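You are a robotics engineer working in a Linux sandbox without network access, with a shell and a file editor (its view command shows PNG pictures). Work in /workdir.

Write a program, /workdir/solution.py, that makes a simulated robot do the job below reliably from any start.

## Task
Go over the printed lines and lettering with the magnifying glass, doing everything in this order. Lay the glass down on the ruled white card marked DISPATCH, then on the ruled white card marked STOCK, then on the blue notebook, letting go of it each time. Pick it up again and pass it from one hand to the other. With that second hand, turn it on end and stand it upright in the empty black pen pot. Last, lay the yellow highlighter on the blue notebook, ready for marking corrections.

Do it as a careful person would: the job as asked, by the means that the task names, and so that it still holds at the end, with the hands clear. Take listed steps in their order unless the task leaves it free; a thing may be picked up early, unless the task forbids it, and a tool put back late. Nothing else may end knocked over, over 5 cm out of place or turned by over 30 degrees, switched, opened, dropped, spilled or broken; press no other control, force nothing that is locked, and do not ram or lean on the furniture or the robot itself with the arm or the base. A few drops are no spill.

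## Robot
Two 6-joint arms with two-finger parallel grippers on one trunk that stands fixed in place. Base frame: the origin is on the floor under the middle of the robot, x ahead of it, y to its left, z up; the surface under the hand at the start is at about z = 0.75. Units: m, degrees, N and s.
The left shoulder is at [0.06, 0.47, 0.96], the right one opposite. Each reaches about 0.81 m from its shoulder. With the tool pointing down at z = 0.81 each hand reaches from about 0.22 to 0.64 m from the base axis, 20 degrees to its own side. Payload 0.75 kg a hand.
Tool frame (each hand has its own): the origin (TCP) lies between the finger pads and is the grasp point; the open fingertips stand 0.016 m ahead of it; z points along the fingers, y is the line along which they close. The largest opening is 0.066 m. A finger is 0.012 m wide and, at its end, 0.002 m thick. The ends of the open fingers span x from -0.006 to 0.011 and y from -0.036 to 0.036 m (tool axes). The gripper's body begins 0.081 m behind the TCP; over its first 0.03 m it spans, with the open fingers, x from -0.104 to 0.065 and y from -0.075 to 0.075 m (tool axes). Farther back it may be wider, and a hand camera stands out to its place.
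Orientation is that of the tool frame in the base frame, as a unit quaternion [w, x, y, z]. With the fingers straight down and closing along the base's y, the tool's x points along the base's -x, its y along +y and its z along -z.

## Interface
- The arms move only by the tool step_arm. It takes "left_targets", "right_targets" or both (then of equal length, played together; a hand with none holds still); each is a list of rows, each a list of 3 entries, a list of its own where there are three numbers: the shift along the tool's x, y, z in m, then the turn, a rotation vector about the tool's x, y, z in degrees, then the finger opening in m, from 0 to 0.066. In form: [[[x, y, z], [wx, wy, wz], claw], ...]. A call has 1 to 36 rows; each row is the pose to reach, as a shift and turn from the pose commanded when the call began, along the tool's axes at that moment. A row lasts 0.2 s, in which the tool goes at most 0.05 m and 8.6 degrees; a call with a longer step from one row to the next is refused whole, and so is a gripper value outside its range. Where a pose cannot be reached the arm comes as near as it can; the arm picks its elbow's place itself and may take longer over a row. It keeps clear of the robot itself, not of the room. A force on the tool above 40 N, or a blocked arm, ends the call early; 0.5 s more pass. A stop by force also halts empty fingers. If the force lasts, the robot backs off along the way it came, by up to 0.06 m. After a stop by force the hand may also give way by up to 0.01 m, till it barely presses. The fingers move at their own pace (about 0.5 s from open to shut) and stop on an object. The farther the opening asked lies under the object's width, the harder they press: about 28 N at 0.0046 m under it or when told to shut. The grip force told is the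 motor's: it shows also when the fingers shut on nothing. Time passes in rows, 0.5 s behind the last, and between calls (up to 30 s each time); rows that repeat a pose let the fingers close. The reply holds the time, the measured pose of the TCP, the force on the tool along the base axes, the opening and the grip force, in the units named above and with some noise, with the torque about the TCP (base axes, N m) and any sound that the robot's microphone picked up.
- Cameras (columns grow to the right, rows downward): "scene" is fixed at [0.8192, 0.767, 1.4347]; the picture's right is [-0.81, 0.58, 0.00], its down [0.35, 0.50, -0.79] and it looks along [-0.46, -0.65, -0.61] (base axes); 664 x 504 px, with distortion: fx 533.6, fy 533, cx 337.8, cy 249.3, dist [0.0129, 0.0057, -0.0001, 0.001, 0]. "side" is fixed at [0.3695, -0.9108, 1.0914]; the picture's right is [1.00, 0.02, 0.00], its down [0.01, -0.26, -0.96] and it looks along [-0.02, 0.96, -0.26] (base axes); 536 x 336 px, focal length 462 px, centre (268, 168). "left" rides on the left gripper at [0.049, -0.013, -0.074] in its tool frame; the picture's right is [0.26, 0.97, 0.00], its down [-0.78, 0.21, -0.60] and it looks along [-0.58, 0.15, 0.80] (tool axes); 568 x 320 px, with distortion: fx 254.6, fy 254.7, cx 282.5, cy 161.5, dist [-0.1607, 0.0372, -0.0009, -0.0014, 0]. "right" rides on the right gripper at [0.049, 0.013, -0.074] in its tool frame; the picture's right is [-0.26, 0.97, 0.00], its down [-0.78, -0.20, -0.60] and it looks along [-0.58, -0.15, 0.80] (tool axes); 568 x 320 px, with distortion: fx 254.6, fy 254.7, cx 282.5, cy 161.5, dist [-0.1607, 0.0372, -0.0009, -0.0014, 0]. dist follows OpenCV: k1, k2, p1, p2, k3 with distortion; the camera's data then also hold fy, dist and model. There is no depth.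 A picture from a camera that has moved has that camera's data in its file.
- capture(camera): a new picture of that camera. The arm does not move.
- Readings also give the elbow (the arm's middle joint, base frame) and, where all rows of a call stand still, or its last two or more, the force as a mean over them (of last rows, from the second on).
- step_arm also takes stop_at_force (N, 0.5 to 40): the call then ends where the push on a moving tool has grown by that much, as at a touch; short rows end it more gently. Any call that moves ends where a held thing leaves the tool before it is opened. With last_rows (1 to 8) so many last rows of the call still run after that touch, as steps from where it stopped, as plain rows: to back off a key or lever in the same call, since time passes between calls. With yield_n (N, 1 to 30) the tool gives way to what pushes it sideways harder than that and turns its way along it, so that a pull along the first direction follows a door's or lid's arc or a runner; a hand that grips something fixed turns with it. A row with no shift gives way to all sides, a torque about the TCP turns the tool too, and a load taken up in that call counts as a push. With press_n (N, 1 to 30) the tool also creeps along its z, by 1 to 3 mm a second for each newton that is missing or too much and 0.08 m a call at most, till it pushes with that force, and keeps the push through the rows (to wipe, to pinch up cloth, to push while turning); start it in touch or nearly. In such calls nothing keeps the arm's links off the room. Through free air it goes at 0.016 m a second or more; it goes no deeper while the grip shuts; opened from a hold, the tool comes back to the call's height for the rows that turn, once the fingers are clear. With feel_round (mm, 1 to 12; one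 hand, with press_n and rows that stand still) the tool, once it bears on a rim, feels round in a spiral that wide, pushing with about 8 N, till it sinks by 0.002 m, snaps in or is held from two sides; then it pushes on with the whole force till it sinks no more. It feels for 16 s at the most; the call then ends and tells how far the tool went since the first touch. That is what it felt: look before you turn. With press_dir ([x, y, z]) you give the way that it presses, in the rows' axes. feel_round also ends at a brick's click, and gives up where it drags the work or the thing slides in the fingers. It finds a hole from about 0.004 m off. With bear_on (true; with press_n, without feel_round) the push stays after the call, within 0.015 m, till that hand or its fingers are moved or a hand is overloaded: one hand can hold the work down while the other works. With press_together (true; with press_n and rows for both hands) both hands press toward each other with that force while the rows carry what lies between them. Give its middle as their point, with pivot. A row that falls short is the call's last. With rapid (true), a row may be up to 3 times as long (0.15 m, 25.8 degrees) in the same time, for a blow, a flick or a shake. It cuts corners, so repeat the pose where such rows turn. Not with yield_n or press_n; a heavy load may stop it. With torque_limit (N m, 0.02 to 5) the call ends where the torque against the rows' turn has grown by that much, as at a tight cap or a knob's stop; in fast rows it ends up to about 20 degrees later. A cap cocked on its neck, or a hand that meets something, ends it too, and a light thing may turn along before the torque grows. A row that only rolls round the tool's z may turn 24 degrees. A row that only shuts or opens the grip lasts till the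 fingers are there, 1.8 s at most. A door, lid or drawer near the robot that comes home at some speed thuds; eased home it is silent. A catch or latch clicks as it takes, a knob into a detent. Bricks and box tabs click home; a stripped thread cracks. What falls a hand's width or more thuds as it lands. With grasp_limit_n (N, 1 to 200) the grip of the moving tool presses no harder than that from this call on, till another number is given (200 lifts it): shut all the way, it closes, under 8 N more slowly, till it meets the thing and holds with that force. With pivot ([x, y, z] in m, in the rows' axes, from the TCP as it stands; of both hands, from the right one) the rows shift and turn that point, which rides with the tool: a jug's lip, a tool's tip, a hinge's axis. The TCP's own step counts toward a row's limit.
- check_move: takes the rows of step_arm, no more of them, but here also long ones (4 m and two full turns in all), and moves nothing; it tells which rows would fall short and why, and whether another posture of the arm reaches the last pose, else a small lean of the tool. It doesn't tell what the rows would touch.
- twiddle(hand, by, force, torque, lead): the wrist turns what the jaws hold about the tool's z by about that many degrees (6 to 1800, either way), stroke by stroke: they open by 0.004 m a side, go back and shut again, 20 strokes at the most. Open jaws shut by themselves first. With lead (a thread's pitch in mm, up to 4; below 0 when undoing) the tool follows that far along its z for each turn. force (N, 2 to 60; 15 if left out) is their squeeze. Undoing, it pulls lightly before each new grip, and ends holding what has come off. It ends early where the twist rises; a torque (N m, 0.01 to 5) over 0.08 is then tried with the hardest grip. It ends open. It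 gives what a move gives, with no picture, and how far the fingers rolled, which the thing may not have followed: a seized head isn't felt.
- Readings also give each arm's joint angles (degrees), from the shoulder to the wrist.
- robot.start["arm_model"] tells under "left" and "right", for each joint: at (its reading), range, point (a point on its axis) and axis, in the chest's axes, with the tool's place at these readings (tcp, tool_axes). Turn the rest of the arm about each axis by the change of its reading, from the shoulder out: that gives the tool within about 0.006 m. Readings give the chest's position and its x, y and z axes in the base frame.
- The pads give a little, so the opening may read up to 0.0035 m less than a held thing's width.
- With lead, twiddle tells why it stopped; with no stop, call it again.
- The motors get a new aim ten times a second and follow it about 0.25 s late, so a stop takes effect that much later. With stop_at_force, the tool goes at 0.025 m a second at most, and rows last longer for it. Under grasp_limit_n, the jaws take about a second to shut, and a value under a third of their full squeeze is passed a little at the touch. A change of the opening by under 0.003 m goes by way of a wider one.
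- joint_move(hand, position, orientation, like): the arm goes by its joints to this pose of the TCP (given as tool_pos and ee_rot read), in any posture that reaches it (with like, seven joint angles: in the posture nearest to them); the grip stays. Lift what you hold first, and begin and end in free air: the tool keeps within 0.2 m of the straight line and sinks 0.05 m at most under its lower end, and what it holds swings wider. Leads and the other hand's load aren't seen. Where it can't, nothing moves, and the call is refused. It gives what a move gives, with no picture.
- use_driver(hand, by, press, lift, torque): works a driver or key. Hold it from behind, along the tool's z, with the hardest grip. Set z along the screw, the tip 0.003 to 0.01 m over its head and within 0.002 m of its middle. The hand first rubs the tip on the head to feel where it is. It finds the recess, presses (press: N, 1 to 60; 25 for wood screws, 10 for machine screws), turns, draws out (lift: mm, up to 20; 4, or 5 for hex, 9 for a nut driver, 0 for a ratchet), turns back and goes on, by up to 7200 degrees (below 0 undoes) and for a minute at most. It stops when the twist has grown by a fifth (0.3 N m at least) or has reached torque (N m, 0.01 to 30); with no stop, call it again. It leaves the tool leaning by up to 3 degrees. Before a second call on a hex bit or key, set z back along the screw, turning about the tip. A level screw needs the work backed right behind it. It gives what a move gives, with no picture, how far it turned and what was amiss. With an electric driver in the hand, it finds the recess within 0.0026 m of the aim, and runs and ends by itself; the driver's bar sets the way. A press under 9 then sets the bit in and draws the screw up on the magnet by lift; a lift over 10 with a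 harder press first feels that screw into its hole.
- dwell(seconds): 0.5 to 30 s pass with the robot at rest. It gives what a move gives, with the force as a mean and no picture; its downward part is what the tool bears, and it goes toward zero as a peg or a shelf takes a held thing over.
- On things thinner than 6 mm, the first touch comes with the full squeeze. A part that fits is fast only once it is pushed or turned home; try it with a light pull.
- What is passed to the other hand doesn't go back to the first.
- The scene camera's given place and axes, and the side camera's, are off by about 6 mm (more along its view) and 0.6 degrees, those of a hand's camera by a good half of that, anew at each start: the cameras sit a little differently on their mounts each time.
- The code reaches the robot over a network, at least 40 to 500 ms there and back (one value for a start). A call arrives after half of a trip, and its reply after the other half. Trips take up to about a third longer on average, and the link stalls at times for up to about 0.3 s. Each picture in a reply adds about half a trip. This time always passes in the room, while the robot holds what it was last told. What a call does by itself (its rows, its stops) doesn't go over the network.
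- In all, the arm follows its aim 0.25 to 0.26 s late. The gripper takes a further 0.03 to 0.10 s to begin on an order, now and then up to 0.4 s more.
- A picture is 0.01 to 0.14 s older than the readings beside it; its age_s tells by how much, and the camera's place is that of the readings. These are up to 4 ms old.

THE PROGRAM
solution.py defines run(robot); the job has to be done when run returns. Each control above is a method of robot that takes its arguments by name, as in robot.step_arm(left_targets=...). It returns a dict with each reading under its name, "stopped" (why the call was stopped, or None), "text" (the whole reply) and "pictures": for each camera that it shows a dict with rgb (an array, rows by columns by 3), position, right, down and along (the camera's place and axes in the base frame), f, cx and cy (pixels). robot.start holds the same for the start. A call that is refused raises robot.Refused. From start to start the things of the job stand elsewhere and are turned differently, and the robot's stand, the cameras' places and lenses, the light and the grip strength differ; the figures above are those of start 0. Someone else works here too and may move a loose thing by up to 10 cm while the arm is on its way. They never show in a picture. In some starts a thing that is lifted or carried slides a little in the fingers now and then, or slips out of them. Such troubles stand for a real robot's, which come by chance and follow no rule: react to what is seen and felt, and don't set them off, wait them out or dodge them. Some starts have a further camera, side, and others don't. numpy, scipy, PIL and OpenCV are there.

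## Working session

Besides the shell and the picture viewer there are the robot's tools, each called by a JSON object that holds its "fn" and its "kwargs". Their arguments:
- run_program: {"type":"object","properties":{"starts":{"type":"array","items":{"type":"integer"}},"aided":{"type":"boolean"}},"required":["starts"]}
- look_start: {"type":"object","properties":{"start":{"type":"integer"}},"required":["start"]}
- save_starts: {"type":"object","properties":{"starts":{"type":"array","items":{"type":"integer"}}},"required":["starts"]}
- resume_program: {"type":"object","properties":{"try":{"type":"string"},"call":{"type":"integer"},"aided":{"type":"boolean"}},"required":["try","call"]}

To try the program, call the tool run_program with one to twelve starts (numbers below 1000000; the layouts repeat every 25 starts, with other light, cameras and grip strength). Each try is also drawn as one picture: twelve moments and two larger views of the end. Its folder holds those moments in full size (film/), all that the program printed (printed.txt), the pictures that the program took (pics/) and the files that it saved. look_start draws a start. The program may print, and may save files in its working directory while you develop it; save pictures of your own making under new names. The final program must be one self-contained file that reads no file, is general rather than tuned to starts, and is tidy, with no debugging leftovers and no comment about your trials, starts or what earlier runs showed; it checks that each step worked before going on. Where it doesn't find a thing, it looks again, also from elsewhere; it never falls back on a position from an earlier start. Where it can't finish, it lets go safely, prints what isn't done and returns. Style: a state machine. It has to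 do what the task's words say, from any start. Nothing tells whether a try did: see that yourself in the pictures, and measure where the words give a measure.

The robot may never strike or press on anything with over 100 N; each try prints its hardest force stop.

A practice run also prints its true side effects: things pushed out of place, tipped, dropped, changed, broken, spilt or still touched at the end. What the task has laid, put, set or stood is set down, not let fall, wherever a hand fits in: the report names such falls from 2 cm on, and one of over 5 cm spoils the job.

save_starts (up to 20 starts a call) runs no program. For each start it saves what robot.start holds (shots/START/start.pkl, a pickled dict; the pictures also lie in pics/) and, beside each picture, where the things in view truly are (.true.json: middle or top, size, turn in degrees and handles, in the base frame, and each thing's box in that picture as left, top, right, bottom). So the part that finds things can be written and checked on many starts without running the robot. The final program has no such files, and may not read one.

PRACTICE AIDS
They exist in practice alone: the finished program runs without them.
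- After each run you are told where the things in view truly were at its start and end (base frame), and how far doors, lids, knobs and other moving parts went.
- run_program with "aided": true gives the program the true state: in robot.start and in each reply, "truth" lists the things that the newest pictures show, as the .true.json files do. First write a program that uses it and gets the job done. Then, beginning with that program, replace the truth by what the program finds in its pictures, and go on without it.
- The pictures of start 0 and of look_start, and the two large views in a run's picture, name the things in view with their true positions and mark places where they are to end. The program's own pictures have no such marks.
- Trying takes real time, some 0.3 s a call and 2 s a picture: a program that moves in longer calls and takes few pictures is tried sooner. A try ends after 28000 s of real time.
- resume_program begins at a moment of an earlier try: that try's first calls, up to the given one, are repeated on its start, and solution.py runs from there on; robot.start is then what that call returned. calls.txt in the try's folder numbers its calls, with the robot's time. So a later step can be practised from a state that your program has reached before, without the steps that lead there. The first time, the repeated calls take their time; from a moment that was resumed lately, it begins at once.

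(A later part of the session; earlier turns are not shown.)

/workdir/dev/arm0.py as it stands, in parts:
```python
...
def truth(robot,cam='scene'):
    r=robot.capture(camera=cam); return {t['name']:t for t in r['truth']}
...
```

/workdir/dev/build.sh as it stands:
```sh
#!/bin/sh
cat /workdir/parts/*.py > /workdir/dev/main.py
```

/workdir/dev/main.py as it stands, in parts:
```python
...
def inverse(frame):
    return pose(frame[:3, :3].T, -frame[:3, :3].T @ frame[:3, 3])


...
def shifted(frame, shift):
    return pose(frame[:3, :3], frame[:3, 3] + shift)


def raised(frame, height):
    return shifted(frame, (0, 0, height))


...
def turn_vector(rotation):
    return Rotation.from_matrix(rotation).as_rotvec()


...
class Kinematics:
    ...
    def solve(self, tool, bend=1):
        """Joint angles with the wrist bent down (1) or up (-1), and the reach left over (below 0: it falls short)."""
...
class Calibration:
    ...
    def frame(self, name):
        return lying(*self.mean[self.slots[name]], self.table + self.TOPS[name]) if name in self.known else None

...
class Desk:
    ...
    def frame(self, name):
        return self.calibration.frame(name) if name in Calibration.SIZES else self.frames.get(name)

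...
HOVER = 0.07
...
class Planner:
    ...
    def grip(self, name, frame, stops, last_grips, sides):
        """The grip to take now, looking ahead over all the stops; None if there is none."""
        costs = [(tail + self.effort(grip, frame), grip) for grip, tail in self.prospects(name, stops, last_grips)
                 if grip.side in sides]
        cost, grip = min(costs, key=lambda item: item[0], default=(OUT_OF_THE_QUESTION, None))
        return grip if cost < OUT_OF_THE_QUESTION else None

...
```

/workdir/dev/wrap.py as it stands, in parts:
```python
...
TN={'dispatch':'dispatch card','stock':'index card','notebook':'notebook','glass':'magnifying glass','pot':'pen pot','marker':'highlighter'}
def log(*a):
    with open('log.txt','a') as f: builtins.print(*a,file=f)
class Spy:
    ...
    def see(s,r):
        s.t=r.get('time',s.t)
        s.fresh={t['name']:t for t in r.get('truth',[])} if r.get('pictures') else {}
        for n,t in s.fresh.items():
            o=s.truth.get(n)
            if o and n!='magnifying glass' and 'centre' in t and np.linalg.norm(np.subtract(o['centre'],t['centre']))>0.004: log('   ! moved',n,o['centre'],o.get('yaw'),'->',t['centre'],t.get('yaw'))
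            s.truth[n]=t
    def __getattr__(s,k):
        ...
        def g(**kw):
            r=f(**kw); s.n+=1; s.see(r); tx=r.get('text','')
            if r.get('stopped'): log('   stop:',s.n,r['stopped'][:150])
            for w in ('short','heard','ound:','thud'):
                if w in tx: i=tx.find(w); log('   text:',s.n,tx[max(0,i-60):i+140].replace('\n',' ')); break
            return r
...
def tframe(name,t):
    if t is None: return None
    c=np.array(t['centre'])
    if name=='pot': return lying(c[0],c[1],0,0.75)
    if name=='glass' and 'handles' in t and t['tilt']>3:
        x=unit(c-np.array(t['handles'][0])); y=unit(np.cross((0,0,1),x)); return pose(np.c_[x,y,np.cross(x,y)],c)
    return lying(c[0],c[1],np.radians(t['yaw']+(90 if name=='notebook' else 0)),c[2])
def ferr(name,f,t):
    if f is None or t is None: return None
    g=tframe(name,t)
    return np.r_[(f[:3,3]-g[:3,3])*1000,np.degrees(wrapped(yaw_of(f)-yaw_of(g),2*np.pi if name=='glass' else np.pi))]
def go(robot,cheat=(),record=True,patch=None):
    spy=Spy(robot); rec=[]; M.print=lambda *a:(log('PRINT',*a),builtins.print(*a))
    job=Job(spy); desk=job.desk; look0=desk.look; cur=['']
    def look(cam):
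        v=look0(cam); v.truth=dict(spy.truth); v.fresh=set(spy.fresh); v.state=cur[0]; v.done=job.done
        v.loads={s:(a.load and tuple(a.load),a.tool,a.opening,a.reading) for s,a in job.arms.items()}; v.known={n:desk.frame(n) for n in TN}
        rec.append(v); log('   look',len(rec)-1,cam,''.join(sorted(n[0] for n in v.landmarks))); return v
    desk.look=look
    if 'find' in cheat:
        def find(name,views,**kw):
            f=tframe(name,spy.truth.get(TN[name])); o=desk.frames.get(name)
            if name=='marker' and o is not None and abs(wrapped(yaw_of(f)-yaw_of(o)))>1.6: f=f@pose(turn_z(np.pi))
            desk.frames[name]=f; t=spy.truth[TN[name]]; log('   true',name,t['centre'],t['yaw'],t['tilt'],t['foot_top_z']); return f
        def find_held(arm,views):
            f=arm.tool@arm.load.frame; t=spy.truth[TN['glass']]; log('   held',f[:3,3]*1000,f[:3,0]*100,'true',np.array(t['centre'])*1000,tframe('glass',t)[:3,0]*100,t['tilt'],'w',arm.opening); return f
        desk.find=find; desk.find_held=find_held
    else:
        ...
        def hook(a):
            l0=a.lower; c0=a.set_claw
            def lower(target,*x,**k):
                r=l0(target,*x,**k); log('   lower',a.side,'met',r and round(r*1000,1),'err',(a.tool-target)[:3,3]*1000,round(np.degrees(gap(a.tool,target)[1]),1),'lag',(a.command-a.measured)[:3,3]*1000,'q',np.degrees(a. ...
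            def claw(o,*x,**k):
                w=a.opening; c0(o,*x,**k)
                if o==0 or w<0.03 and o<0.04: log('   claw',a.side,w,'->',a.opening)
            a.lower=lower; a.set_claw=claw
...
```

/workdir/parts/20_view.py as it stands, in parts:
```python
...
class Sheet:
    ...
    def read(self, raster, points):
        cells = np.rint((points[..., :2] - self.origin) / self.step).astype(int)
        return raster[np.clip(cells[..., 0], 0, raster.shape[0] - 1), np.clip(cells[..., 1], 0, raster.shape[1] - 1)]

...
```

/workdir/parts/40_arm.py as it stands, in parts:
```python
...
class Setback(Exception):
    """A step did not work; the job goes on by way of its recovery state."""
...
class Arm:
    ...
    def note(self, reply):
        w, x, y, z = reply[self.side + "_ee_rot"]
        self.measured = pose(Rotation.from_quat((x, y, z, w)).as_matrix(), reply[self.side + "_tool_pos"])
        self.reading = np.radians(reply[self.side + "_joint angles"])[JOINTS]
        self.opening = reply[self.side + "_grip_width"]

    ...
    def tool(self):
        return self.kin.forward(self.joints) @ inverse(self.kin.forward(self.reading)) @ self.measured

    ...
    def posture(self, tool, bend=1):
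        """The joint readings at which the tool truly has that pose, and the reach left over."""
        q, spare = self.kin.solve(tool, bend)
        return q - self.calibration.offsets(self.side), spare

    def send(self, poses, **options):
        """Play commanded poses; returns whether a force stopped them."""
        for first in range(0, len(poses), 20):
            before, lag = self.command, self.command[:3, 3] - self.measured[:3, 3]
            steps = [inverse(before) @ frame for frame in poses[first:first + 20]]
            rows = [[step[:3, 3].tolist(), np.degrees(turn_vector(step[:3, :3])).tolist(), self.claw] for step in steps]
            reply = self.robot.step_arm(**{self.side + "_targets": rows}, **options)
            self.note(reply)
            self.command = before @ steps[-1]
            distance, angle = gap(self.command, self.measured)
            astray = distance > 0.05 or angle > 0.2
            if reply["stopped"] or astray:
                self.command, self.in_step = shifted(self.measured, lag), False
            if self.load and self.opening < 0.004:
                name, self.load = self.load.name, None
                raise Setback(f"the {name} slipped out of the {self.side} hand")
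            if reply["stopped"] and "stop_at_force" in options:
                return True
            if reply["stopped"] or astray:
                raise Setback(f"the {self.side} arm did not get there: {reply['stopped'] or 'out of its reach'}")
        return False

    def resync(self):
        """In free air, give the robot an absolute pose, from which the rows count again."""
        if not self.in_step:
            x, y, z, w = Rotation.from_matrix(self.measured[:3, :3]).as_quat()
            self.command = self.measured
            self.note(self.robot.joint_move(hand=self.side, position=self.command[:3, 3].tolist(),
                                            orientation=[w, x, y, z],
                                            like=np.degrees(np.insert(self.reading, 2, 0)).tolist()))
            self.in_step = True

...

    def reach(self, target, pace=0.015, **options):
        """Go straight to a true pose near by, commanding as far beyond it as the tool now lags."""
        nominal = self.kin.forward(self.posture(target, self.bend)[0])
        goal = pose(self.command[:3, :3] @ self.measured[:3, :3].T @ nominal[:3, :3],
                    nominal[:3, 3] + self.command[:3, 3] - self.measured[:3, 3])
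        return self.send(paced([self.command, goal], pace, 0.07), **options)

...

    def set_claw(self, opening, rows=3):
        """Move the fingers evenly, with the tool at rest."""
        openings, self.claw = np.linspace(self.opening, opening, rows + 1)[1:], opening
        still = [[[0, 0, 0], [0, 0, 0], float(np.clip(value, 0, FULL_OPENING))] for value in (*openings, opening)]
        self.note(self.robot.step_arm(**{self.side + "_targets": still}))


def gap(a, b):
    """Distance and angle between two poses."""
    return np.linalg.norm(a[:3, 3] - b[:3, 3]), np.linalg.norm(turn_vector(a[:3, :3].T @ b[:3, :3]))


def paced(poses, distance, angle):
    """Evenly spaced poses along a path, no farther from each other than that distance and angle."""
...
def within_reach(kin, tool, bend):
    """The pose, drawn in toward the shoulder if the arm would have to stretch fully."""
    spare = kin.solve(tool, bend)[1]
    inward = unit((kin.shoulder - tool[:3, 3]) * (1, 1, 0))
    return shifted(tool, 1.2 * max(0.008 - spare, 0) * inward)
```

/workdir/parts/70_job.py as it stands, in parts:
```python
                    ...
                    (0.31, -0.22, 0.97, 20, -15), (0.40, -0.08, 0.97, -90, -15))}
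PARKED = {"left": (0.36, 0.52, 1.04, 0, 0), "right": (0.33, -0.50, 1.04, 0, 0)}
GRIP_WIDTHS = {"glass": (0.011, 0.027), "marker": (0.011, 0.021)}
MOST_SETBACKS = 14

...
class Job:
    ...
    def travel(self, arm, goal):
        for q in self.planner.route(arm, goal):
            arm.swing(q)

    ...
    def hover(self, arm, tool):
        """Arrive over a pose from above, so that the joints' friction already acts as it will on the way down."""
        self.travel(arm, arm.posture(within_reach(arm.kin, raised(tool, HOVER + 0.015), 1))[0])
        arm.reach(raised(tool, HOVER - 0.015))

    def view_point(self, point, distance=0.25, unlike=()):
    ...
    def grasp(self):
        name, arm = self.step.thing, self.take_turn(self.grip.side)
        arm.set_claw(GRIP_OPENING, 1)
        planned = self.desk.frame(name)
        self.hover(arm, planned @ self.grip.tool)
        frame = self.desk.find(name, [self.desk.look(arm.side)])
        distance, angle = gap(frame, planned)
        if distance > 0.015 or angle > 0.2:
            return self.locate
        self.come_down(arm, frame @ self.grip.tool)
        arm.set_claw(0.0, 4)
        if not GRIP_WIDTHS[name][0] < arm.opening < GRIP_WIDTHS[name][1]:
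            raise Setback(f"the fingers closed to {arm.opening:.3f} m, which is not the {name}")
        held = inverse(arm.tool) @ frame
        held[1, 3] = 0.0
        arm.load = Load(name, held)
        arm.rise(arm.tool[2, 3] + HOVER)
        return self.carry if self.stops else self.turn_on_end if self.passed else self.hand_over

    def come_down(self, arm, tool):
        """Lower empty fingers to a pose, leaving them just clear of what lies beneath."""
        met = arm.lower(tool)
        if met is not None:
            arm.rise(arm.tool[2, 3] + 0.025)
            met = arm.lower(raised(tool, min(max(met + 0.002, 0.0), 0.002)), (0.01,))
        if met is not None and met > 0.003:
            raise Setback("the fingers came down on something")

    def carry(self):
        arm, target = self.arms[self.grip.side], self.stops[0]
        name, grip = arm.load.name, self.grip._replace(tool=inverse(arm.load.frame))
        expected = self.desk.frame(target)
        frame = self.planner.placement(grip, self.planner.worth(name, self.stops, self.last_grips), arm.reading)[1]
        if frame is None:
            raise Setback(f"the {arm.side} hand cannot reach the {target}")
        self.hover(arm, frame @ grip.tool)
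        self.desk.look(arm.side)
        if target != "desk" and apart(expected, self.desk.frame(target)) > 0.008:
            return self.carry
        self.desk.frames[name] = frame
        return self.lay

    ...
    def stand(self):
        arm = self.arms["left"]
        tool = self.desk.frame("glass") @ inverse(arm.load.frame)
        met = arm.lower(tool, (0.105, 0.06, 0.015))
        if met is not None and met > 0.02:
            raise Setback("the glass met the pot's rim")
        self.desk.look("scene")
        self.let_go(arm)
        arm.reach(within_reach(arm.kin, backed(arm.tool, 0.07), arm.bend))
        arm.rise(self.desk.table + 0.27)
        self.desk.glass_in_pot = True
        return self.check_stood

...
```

```bash
cd /workdir/runs/007_start0; cut -c1-220 log.txt | head -90; grep -n "stop" calls.txt | head -3
```

```text
survey done=0 call=0 t=0 cpu=1
   look 0 scene dns
   look 1 right dns
   look 2 right n
   look 3 right n
   look 4 right n
   look 5 right n
   look 6 left s
   ! moved strip of staples [0.697, 0.173, 0.753] -90.0 -> [0.711, 0.173, 0.753] -90.0
   look 7 left dns
   ! moved strip of staples [0.711, 0.173, 0.753] -90.0 -> [0.702, 0.146, 0.753] -90.0
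   look 8 left dns
   ! moved strip of staples [0.702, 0.146, 0.753] -90.0 -> [0.711, 0.173, 0.753] -90.0
   look 9 left dn
   look 10 left ds
   look 11 left s
   look 12 scene dns
   true pot [0.647, 0.425, 0.799] 120.0 0 [0.75, 0.848]
   true glass [0.34, 0.123, 0.759] 58.0 1 [0.749, 0.769]
   true marker [0.273, -0.301, 0.758] 1.0 0 [0.75, 0.767]
   cal dispatch [-4.6  1.9  2.6  0.5] stock [-4.6  1.3  2.6  0.1] notebook [-2.9 -1.3  8.8  0. ] tab 0.7523 [ 0.1  0.  -0.1 -0.7  1.6  0.1] [-1.  -0.5 -0.6  3.   2.3  0.2]
locate done=0 call=28 t=46 cpu=9
   look 13 left ds
   true glass [0.34, 0.123, 0.759] 58.0 1 [0.749, 0.769]
choose_grip done=0 call=30 t=49 cpu=10
   grip left [ 20.8   0.  -97.8] 1 ['dispatch', 'stock', 'notebook']
grasp done=0 call=30 t=49 cpu=10
   look 14 left s
   true glass [0.34, 0.123, 0.759] 58.0 1 [0.749, 0.769]
   stop: 37 stopped in row 3 (left hand): the force on the tool changed by as much as was asked; the commanded pose now lies on the row's line, as far along as th
   lower left met 0.2 err [-2.6  4.1  0.2] 1.0 lag [ 1.  -1.   0.9] q [ 58  40  90 -12  56 123]
   stop: 40 stopped in row 4 (left hand): the force on the tool changed by as much as was asked; the commanded pose now lies on the row's line, as far along as th
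   lower left met 23.9 err [-0.4 -1.6 23.9] 0.3 lag [ 4.  -7.3 11.5] q [ 58  37  89 -12  58 123]
PRINT Setback: the fingers came down on something
recover done=0 call=40 t=63 cpu=11
locate done=0 call=44 t=68 cpu=11
   look 15 left s
   true glass [0.34, 0.123, 0.759] 58.0 1 [0.749, 0.769]
choose_grip done=0 call=47 t=71 cpu=11
   grip left [ 20.8   0.  -97.8] 1 ['dispatch', 'stock', 'notebook']
grasp done=0 call=47 t=71 cpu=12
   look 16 left s
   true glass [0.34, 0.123, 0.759] 58.0 1 [0.749, 0.769]
   stop: 54 stopped in row 3 (left hand): the force on the tool changed by as much as was asked; the commanded pose now lies on the row's line, as far along as th
   lower left met 0.4 err [-1.8  2.   0.4] 0.8 lag [ 2.6 -0.6  1.4] q [ 58  40  90 -12  56 123]
   stop: 57 stopped in row 4 (left hand): the force on the tool changed by as much as was asked; the commanded pose now lies on the row's line, as far along as th
   lower left met 24.0 err [ 0.4 -3.3 24. ] 0.8 lag [ 6.  -7.9 13.6] q [ 58  37  89 -11  58 122]
PRINT Setback: the fingers came down on something
recover done=0 call=57 t=85 cpu=12
locate done=0 call=61 t=90 cpu=12
   look 17 left s
   true glass [0.34, 0.123, 0.759] 58.0 1 [0.749, 0.769]
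choose_grip done=0 call=64 t=93 cpu=13
   grip left [ 20.8   0.  -97.8] 1 ['dispatch', 'stock', 'notebook']
grasp done=0 call=64 t=93 cpu=14
   look 18 left s
   true glass [0.34, 0.123, 0.759] 58.0 1 [0.749, 0.769]
   stop: 71 stopped in row 3 (left hand): the force on the tool changed by as much as was asked; the commanded pose now lies on the row's line, as far along as th
   lower left met 0.2 err [-0.9  4.5  0.2] 1.0 lag [0.7 0.3 0.9] q [ 58  40  90 -12  56 124]
   lower left met None err [ 0.2 -0.3  0.1] 0.2 lag [ -1.7   3.7 -12.5] q [ 58  39  89 -12  56 124]
   claw left 0.0499 -> 0.0188
carry done=0 call=79 t=114 cpu=14
   ! moved strip of staples [0.711, 0.173, 0.753] -90.0 -> [0.702, 0.146, 0.753] -90.0
   look 19 left 
lay done=0 call=84 t=122 cpu=15
   stop: 85 stopped in row 7 (left hand): the force on the tool changed by as much as was asked; the commanded pose now lies on the row's line, as far along as th
   lower left met 28.6 err [-1.2  0.4 28.6] 0.3 lag [ 1.3 -0.2  4.5] q [ 24  47  69  10  53 -40]
   stop: 86 stopped in row 2 (left hand): the force on the tool changed by as much as was asked; the commanded pose now lies on the row's line, as far along as th
   lower left met 28.8 err [-3.   1.  28.8] 0.8 lag [ 1.3 -0.2  4.5] q [ 24  47  69  10  54 -40]
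PRINT Setback: the glass met something on the way down
recover done=0 call=86 t=126 cpu=15
carry done=0 call=89 t=130 cpu=15
   look 20 left 
lay done=0 call=93 t=133 cpu=16
   stop: 94 stopped in row 7 (left hand): the force on the tool changed by as much as was asked; the commanded pose now lies on the row's line, as far along as th
   lower left met 26.9 err [-2.1  0.9 26.9] 0.2 lag [ 1.1 -1.2  4.2] q [ 24  47  69   9  53 -40]
   stop: 95 stopped in row 3 (left hand): the force on the tool changed by as much as was asked; the commanded pose now lies on the row's line, as far along as th
   lower left met 26.6 err [-4.3  1.6 26.6] 0.9 lag [ 1.1 -1.2  4.2] q [ 24  47  69   9  53 -40]
PRINT Setback: the glass met something on the way down
recover done=0 call=95 t=137 cpu=16
carry done=0 call=98 t=141 cpu=16
   look 21 left 
lay done=0 call=102 t=144 cpu=17
   stop: 103 stopped in row 6 (left hand): the force on the tool changed by as much as was asked; the commanded pose now lies on the row's line, as far along as th
   lower left met 29.8 err [-2.1  1.8 29.8] 0.7 lag [ 1.2 -1.7  4.4] q [ 24  47  69   9  54 -40]
   stop: 104 stopped in row 2 (left hand): the force on the tool changed by as much as was asked; the commanded pose now lies on the row's line, as far along as th
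   lower left met 30.2 err [-2.4  1.6 30.2] 0.9 lag [ 1.2 -1.7  4.4] q [ 24  47  69  10  54 -40]
PRINT Setback: the glass met something on the way down
recover done=0 call=104 t=148 cpu=17
carry done=0 call=107 t=152 cpu=17
```

```bash
cd /workdir; python3 - <<'EOF'
import re
p='parts/40_arm.py'; s=open(p).read()
a=s.index('    def send('); b=s.index('    def resync')
s=s[:a]+'''    def send(self, poses):
        """Play commanded poses, and check that the tool got there and still holds its load."""
        for first in range(0, len(poses), 20):
            before, lag = self.command, self.command[:3, 3] - self.measured[:3, 3]
            steps = [inverse(before) @ frame for frame in poses[first:first + 20]]
            rows = [[step[:3, 3].tolist(), np.degrees(turn_vector(step[:3, :3])).tolist(), self.claw] for step in steps]
            reply = self.robot.step_arm(**{self.side + "_targets": rows})
            self.note(reply)
            self.command = before @ steps[-1]
            distance, angle = gap(self.command, self.measured)
            failure = reply["stopped"] or ("it fell short" if distance > 0.05 or angle > 0.2 else None)
            if failure:
                self.command, self.in_step = shifted(self.measured, lag), False
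            if self.load and self.opening < 0.003:
                name, self.load = self.load.name, None
                raise Setback(f"the {name} slipped out of the {self.side} hand")
            if failure:
                raise Setback(f"the {self.side} arm did not get there: {failure}")

'''+s[b:]
s=s.replace("def reach(self, target, pace=0.015, **options):","def reach(self, target, pace=0.015):").replace("return self.send(paced([self.command, goal], pace, 0.07), **options)","self.send(paced([self.command, goal], pace, 0.07))")
a=s.index('    def lower('); b=s.index('    def set_claw')
s=s[:a]+'''    def lower(self, target):
        """Come down on a pose in short steps; returns how far above it the tool came to rest.

        The joints are soft, so a touch shows as a command that sinks while the tool stays, and it presses lightly.
        """
        free = 0.012                    # how far the command may lie under the tool when nothing is touched
        for _ in range(24):
            above = self.tool[2, 3] - target[2, 3]
            if above < 0.0008:
                break
            step = min(0.016, above - 0.005) if above > 0.009 else above
            self.reach(raised(target, above - step), 0.006)
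            sunk = above - (self.tool[2, 3] - target[2, 3])
            under = self.measured[2, 3] - self.command[2, 3]
            if sunk > 0.8 * step and step > 0.004:
                free = under
            elif sunk < 0.3 * step and under > free + 0.005:
                self.send([raised(self.command, under - free + 0.001)])
                break
        return self.tool[2, 3] - target[2, 3]

'''+s[b:]
open(p,'w').write(s)
p='parts/70_job.py'; s=open(p).read()
a=s.index('    def come_down('); b=s.index('    def carry')
s=s[:a]+s[b:]
s=s.replace('''        self.come_down(arm, frame @ self.grip.tool)
''','''        if arm.lower(frame @ self.grip.tool) > 0.004:
            raise Setback("the fingers came down on something")
''')
s=s.replace('''        met = arm.lower(tool)
        if met is not None and met > 0.004:
            met = arm.lower(tool, ())
        if met is not None and met > 0.012:
''','''        if arm.lower(tool) > 0.012:
''')
s=s.replace('''        met = arm.lower(tool, (0.105, 0.06, 0.015))
        if met is not None and met > 0.02:
''','''        if arm.lower(raised(tool, -0.004)) > 0.025:
''')
s=s.replace('''        """Arrive over a pose from above, so that the joints' friction already acts as it will on the way down."""
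        self.travel(arm, arm.posture(within_reach(arm.kin, raised(tool, HOVER + 0.015), 1))[0])
        arm.reach(raised(tool, HOVER - 0.015))
''','''        self.travel(arm, arm.posture(raised(tool, HOVER))[0])
''')
open(p,'w').write(s)
p='dev/wrap.py'; s=open(p).read()
s=s.replace("f=tframe(name,spy.truth.get(TN[name])); o=desk.frames.get(name)","f=shifted(tframe(name,spy.truth.get(TN[name])),bias()); o=desk.frames.get(name)")
s=s.replace("    if 'find' in cheat:","""    def bias():
        if not hasattr(spy,'__dict__') or 'b' not in spy.__dict__: spy.b=np.mean([ferr(n,desk.frame(n),spy.truth[TN[n]])[:3] for n in('dispatch','stock')],0)/1000
        return spy.b
    if 'find' in cheat:""")
s=s.replace("if o and n!='magnifying glass' and","if o and n!='magnifying glass' and 'staples' not in n and")
s=s.replace("'true',np.array(t['centre'])*1000","'true',(np.array(t['centre'])+bias())*1000")
s=s.replace("""                r=l0(target,*x,**k); log('   lower',a.side,'met',r and round(r*1000,1),""","""                tr.clear(); r=l0(target,*x,**k); log('   lower',a.side,' '.join(f'{(z-target[2,3])*1000:.1f}/{u*1000:.0f}' for z,u in tr),""")
s=s.replace("l0=a.lower; c0=a.set_claw","""l0=a.lower; c0=a.set_claw; s0=a.send; tr=[]
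            def send(p): s0(p); tr.append((a.tool[2,3],a.measured[2,3]-a.command[2,3]))
            a.send=send""").replace(",'lag',(a.command-a.measured)[:3,3]*1000","")
open(p,'w').write(s)
EOF
sh dev/build.sh
```

```text
(no output)
```

{"fn": "run_program", "kwargs": {"starts": [0], "aided": true}}

```text
start 0: the program ran to its end; ended at 347 s after 244 calls; force stops 0; side effects: none; picture: runs/008_start0/film.png
truly, at the start (base frame, m): magnifying glass middle [0.34, 0.123, 0.759], turned 58.0 degrees; dispatch card middle [0.587, 0.184, 0.75], turned 82.0 degrees; index card middle [0.385, 0.265, 0.75], turned -136.0 degrees; notebook middle [0.39, -0.12, 0.756], turned -90.0 degrees; pen pot middle [0.647, 0.425, 0.799], turned 120.0 degrees; highlighter middle [0.273, -0.301, 0.758], turned 1.0 degrees; letter scale tare button middle [0.529, -0.07, 0.769], slid to -0.0 (shut 0.0, open 0.002); letter scale middle [0.615, -0.015, 0.759], turned -90.0 degrees; strip of staples middle [0.697, 0.173, 0.753], turned -90.0 degrees
truly, at the end (base frame, m): magnifying glass middle [0.668, 0.437, 0.842], turned 23.0 degrees; dispatch card middle [0.586, 0.183, 0.75], turned 82.0 degrees; index card middle [0.385, 0.265, 0.75], turned -136.0 degrees; notebook middle [0.39, -0.119, 0.756], turned -90.0 degrees; pen pot middle [0.648, 0.425, 0.799], turned 121.0 degrees; highlighter middle [0.273, -0.301, 0.758], turned 1.0 degrees; strip of staples middle [0.697, 0.173, 0.753], turned -90.0 degrees; strip of staples middle [0.711, 0.173, 0.753], turned -90.0 degrees; open staple box middle [0.705, 0.16, 0.755], turned -90.0 degrees; strip of staples middle [0.702, 0.146, 0.753], turned -90.0 degrees; air mail envelope middle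 [0.781, 0.623, 0.752]; ink pad middle [0.835, 0.08, 0.758], turned -90.0 degrees
truly, parts that move: letter scale tare button slides from 0 (shut) to 2 (open) mm: -0 at the start, -0 to -0 on the way, -0 at the end
Setback: the glass slipped out of the left hand
Setback: the left arm did not get there: it fell short
Setback: the left arm did not get there: it fell short
Setback: no hand can get a grip on the glass
Setback: no hand can get a grip on the glass
Setback: no hand can get a grip on the glass
Setback: no hand can get a grip on the glass
Setback: no hand can get a grip on the glass
Setback: no hand can get a grip on the glass
Setback: no hand can get a grip on the glass
Setback: no hand can get a grip on the glass
Setback: no hand can get a grip on the glass
Setback: no hand can get a grip on the glass
Setback: no hand can get a grip on the glass
Setback: no hand can get a grip on the glass
```

```bash
cd /workdir/runs/008_start0; cut -c1-240 log.txt | tail -n +18 | grep -v "look" | head -80
```

```text
   cal dispatch [-5.   1.7  3.3  0.4] stock [-4.9  1.3  3.3  0. ] notebook [-3.5 -1.   9.5 -0. ] tab 0.753 [ 0.2 -0.  -0.1 -0.7  1.7  0.1] [-0.9 -0.6 -0.5  3.1  2.2  0.2]
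locate done=0 call=28 t=48 cpu=12
   true glass [0.34, 0.123, 0.759] 58.0 1 [0.749, 0.769]
choose_grip done=0 call=30 t=51 cpu=13
   grip left [ 20.8   0.  -97.8] 1 ['dispatch', 'stock', 'notebook']
grasp done=0 call=30 t=51 cpu=13
   true glass [0.34, 0.123, 0.759] 58.0 1 [0.749, 0.769]
   lower left 53.1/-1 37.5/-1 20.9/-1 3.0/-3 -0.5/-4 err [-0.6  2.8 -0.5] 0.4 q [ 58  39  91 -12  56 124]
   claw left 0.0501 -> 0.0184
carry done=0 call=41 t=67 cpu=14
lay done=0 call=44 t=73 cpu=15
   lower left 48.2/-6 33.9/-4 17.6/-4 6.2/-3 1.7/-1 1.6/0 1.5/2 1.5/3 1.6/-4 err [ 0.8 -0.2  1.6] 0.1 q [ 24  50  68   9  51 -40]
   claw left 0.0183 -> 0.0247
check_laid done=0 call=57 t=89 cpu=15
   true glass [0.58, 0.196, 0.759] -60.0 0 [0.75, 0.768]
choose_grip done=1 call=59 t=93 cpu=16
   grip left [ 20.8   0.  -97.8] 1 ['stock', 'notebook']
grasp done=1 call=59 t=93 cpu=17
   true glass [0.58, 0.196, 0.759] -60.0 0 [0.75, 0.768]
   lower left 49.0/-4 32.9/-4 17.1/-3 4.4/-2 -5.0/-5 err [-3.8  1.4 -5. ] 0.9 q [ 24  49  70  10  51 -41]
   claw left 0.0494 -> 0.0194
   stop: 69 stopped in row 5 (left hand): the held thing left the tool; the commanded pose is now the measured one
PRINT Setback: the glass slipped out of the left hand
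recover done=1 call=69 t=111 cpu=17
locate done=1 call=71 t=114 cpu=17
   true glass [0.575, 0.205, 0.759] -63.0 1 [0.75, 0.769]
choose_grip done=1 call=74 t=119 cpu=18
   grip left [ 20.8   0.  -97.8] 1 ['stock', 'notebook']
grasp done=1 call=74 t=119 cpu=19
   true glass [0.575, 0.205, 0.759] -63.0 1 [0.75, 0.769]
   lower left 51.1/-3 35.2/-3 17.7/-4 6.4/-3 -3.6/-7 err [-3.   0.6 -3.6] 0.5 q [ 23  48  72  10  50 -46]
   claw left 0.05 -> 0.0193
carry done=1 call=85 t=137 cpu=19
lay done=1 call=87 t=141 cpu=20
   lower left 45.1/-9 36.6/-1 18.7/-3 4.2/-4 2.7/-2 2.4/1 2.5/-5 err [ 1.5 -1.6  2.5] 0.4 q [  22   30  108   16   46 -124]
   claw left 0.0193 -> 0.0258
check_laid done=1 call=98 t=155 cpu=20
   true glass [0.395, 0.271, 0.759] -134.0 0 [0.75, 0.769]
choose_grip done=2 call=100 t=157 cpu=21
   grip left [ 40.7   0.  -91.4] 1 ['notebook']
grasp done=2 call=100 t=157 cpu=21
   true glass [0.395, 0.271, 0.759] -134.0 0 [0.75, 0.769]
   lower left 50.1/-4 37.2/-1 21.8/-0 5.4/-1 -1.4/-2 err [-2.4  0.7 -1.4] 0.6 q [  17   34  103   26   56 -134]
   claw left 0.0503 -> 0.0189
carry done=2 call=111 t=173 cpu=22
lay done=2 call=115 t=179 cpu=23
PRINT Setback: the left arm did not get there: it fell short
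recover done=2 call=121 t=186 cpu=23
carry done=2 call=124 t=190 cpu=23
lay done=2 call=127 t=192 cpu=24
   lower left 43.1/-11 32.0/-6 14.5/-8 2.1/-11 2.1/-8 2.2/-6 2.2/-4 2.2/-12 err [ 1.5 -0.7  2.2] 0.4 q [61 59 51  1 44  1]
   claw left 0.0189 -> 0.0249
check_laid done=2 call=139 t=208 cpu=24
   true glass [0.392, -0.121, 0.772] -59.0 1 [0.762, 0.782]
choose_grip done=3 call=141 t=209 cpu=25
   grip right [   0.    0. -100.] 1 []
grasp done=3 call=141 t=209 cpu=25
   true glass [0.392, -0.121, 0.772] -59.0 1 [0.762, 0.782]
   lower right 50.8/-3 35.3/-2 18.4/-3 4.5/-3 1.0/-2 -2.1/-5 err [-0.6 -1.8 -2.1] 0.2 q [ 50  40  86  -3  54 108]
   claw right 0.0499 -> 0.0188
hand_over done=3 call=154 t=230 cpu=26
   held [360.  -40.  916.6] [25.4 96.7 -1. ] true [361.  -39.5 920.3] [24.2 97.   0. ] 1 w 0.0188
   claw left 0.0661 -> 0.0123
   claw right 0.0188 -> 0.0249
turn_on_end done=3 call=171 t=260 cpu=28
   true pot [0.647, 0.425, 0.799] 120.0 0 [0.75, 0.848]
   held [640.  426.6 974.5] [ -0.2  -0.1 100. ] true [640.  425.5 969.3] [  2.1  -2.1 100. ] 91 w 0.0122
stand done=3 call=181 t=272 cpu=30
   lower left 116.4/-17 107.0/-11 96.1/-5 81.4/-4 64.2/-5 48.5/-5 33.3/-4 16.2/-5 14.3/6 14.7/-7 err [-0.4  1.  14.7] 0.2 q [ 13  29  79 -36  45  62]
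   claw left 0.0122 -> 0.0184
PRINT Setback: the left arm did not get there: it fell short
recover done=3 call=195 t=292 cpu=30
locate done=3 call=197 t=295 cpu=30
   true glass [0.668, 0.437, 0.842] 23.0 95 [0.738, 0.945]
choose_grip done=3 call=200 t=297 cpu=31
PRINT Setback: no hand can get a grip on the glass
recover done=3 call=200 t=297 cpu=31
locate done=3 call=202 t=301 cpu=31
   true glass [0.668, 0.437, 0.842] 23.0 95 [0.738, 0.945]
choose_grip done=3 call=204 t=302 cpu=32
```

View /workdir/runs/008_start0/film.png

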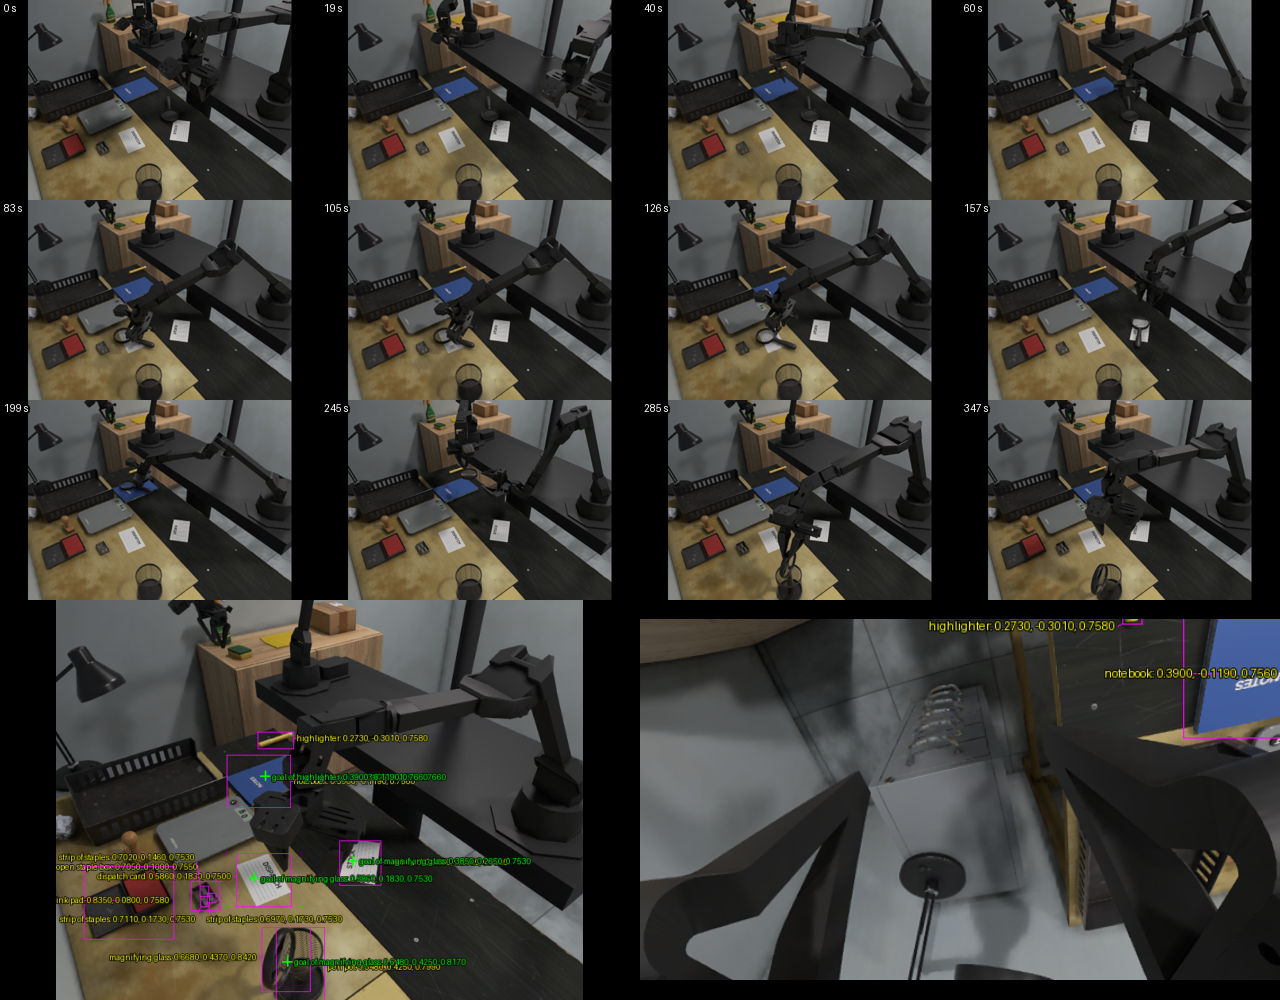

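```bash
cd /workdir/runs/008_start0; sed -n '66,70p;116,122p;190,196p' calls.txt | cut -c1-330; ls film | head -20; ls pics | head -4
```

```text
66 105.1 s step_arm
67 105.9 s step_arm
68 108.2 s step_arm
69 110.6 s step_arm
70 112.6 s step_arm
116 181.1 s step_arm
117 182.3 s step_arm
118 183.5 s step_arm
119 184.3 s step_arm
120 185.3 s step_arm
121 186.1 s step_arm
122 187.7 s step_arm
190 284.0 s step_arm
191 284.8 s step_arm
192 284.9 s capture
193 287.4 s step_arm
194 290.2 s step_arm
195 291.8 s step_arm
196 293.2 s step_arm
00_0s.png
01_19s.png
02_40s.png
03_60s.png
04_83s.png
05_105s.png
06_126s.png
07_157s.png
08_199s.png
09_245s.png
10_285s.png
11_347s.png
000_left.json
000_left.png
000_right.json
000_right.png
```

```bash
cd /workdir; python3 - <<'EOF'
p='dev/wrap.py'; s=open(p).read()
s=s.replace("            if r.get('stopped'):","            with open('texts.txt','a') as fh: builtins.print(s.n,k,tx.replace('\\n',' | '),file=fh)\n            if r.get('stopped'):")
s=s.replace("def send(p): s0(p); tr.append((a.tool[2,3],a.measured[2,3]-a.command[2,3]))","""def send(p):
                try: s0(p)
                finally:
                    with open('trace.txt','a') as fh: builtins.print(spy.n,a.side,len(p),'cmd',p[-1][:3,3]*1000,'lag',(p[-1]-a.measured)[:3,3]*1000,np.degrees(turn_vector(p[-1][:3,:3]@a.measured[:3,:3].T)),'q',np.degrees(a.reading),'qc',np.degrees(a.kin.solve(p[-1],a.bend)[0]-a.reading),'w',a.opening,file=fh)
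                tr.append((a.tool[2,3],a.measured[2,3]-a.command[2,3]))""")
s=s.replace("log('   true',name,t['centre'],t['yaw'],t['tilt'],t['foot_top_z'])","log('   true',name,t['centre'],t['yaw'],t['tilt'],t['foot_top_z'],f[:3,0]*100 if t['tilt']>3 else '')")
s=s.replace("for w in ('short','heard','ound:','thud'):","for w in ('short','heard','ound:','thud','reach'):")
open(p,'w').write(s)
EOF
sed -i 's/"right": (0.33, -0.50, 1.04, 0, 0)/"right": (0.33, -0.42, 1.04, 0, 0)/' parts/70_job.py; sed -i 's/^MOST_SETBACKS = 14/MOST_SETBACKS = 6/' parts/70_job.py; sh dev/build.sh
```

```text
(no output)
```

{"fn": "run_program", "kwargs": {"starts": [0], "aided": true}}

```text
start 0: the program ran to its end; ended at 191 s after 134 calls; force stops 0; side effects: none; picture: runs/009_start0/film.png
truly, at the start (base frame, m): magnifying glass middle [0.34, 0.123, 0.759], turned 58.0 degrees; dispatch card middle [0.587, 0.184, 0.75], turned 82.0 degrees; index card middle [0.385, 0.265, 0.75], turned -136.0 degrees; notebook middle [0.39, -0.12, 0.756], turned -90.0 degrees; pen pot middle [0.647, 0.425, 0.799], turned 120.0 degrees; highlighter middle [0.273, -0.301, 0.758], turned 1.0 degrees; letter scale tare button middle [0.529, -0.07, 0.769], slid to -0.0 (shut 0.0, open 0.002); letter scale middle [0.615, -0.015, 0.759], turned -90.0 degrees; strip of staples middle [0.697, 0.173, 0.753], turned -90.0 degrees
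truly, at the end (base frame, m): magnifying glass middle [0.399, 0.27, 0.759], turned -135.0 degrees; dispatch card middle [0.589, 0.182, 0.75], turned 82.0 degrees; index card middle [0.385, 0.265, 0.75], turned -136.0 degrees; notebook middle [0.39, -0.12, 0.756], turned -90.0 degrees; pen pot middle [0.647, 0.425, 0.799], turned 120.0 degrees; highlighter middle [0.273, -0.301, 0.758], turned 1.0 degrees; strip of staples middle [0.697, 0.173, 0.753], turned -90.0 degrees; open staple box middle [0.705, 0.16, 0.755], turned -90.0 degrees; strip of staples middle [0.711, 0.173, 0.753], turned -90.0 degrees; strip of staples middle [0.702, 0.146, 0.753], turned -90.0 degrees; letter scale middle [0.615, -0.015, 0.759], turned -90.0 degrees; letter scale tare button middle [0.529, -0.07, 0.769], slid to -0.0 (shut 0.0, open 0.002)
truly, parts that move: letter scale tare button slides from 0 (shut) to 2 (open) mm: -0 at the start, -0 to -0 on the way, -0 at the end
Setback: the fingers came down on something
Setback: row 1 steps farther than a row can; nothing moved
Setback: the left arm did not get there: it fell short
Setback: 3.4713239392142397 is not a number from -1.5 to 1.5
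Setback: 3.3875573003631603 is not a number from -1.5 to 1.5
Setback: 3.38328510523354 is not a number from -1.5 to 1.5
Setback: 3.383255097285841 is not a number from -1.5 to 1.5
```

```bash
cd /workdir/runs/009_start0; grep -v look log.txt | grep -B3 -A1 "PRINT\|text" | cut -c1-260 | head -40; grep -c . trace.txt
```

```text
grasp done=0 call=30 t=49 cpu=11
   true glass [0.34, 0.123, 0.759] 58.0 1 [0.749, 0.769] 
   lower left 52.2/-2 37.6/-1 21.5/-1 9.3/3 8.8/7 9.1/-2 err [ 0.9 -0.5  9.1] 0.4 q [ 59  38  90 -12  56 124]
PRINT Setback: the fingers came down on something
recover done=0 call=39 t=61 cpu=12
--
   lower left 29.1/-25 26.5/-12 13.2/-9 5.3/-9 3.5/-5 2.6/-2 2.1/-10 err [ 0.9 -2.6  2.1] 0.5 q [ 24  50  68   9  50 -41]
   claw left 0.0192 -> 0.0255
check_laid done=0 call=69 t=103 cpu=15
PRINT Setback: row 1 steps farther than a row can; nothing moved
recover done=0 call=69 t=103 cpu=15
PRINT Setback: the left arm did not get there: it fell short
recover done=0 call=71 t=105 cpu=15
--
lay done=1 call=117 t=174 cpu=21
   lower left 45.8/-8 37.5/-0 19.3/-2 3.8/-3 1.5/-1 1.6/1 0.6/18 err [ 5.1 -4.6  0.6] 1.6 q [  22   31  108   16   45 -124]
   claw left 0.0189 -> 0.025
PRINT Setback: 3.4713239392142397 is not a number from -1.5 to 1.5
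recover done=1 call=126 t=186 cpu=21
PRINT Setback: 3.3875573003631603 is not a number from -1.5 to 1.5
recover done=1 call=127 t=188 cpu=21
PRINT Setback: 3.38328510523354 is not a number from -1.5 to 1.5
recover done=1 call=128 t=190 cpu=21
PRINT Setback: 3.383255097285841 is not a number from -1.5 to 1.5
end call 129 t 191.0 cpu 21
85
```

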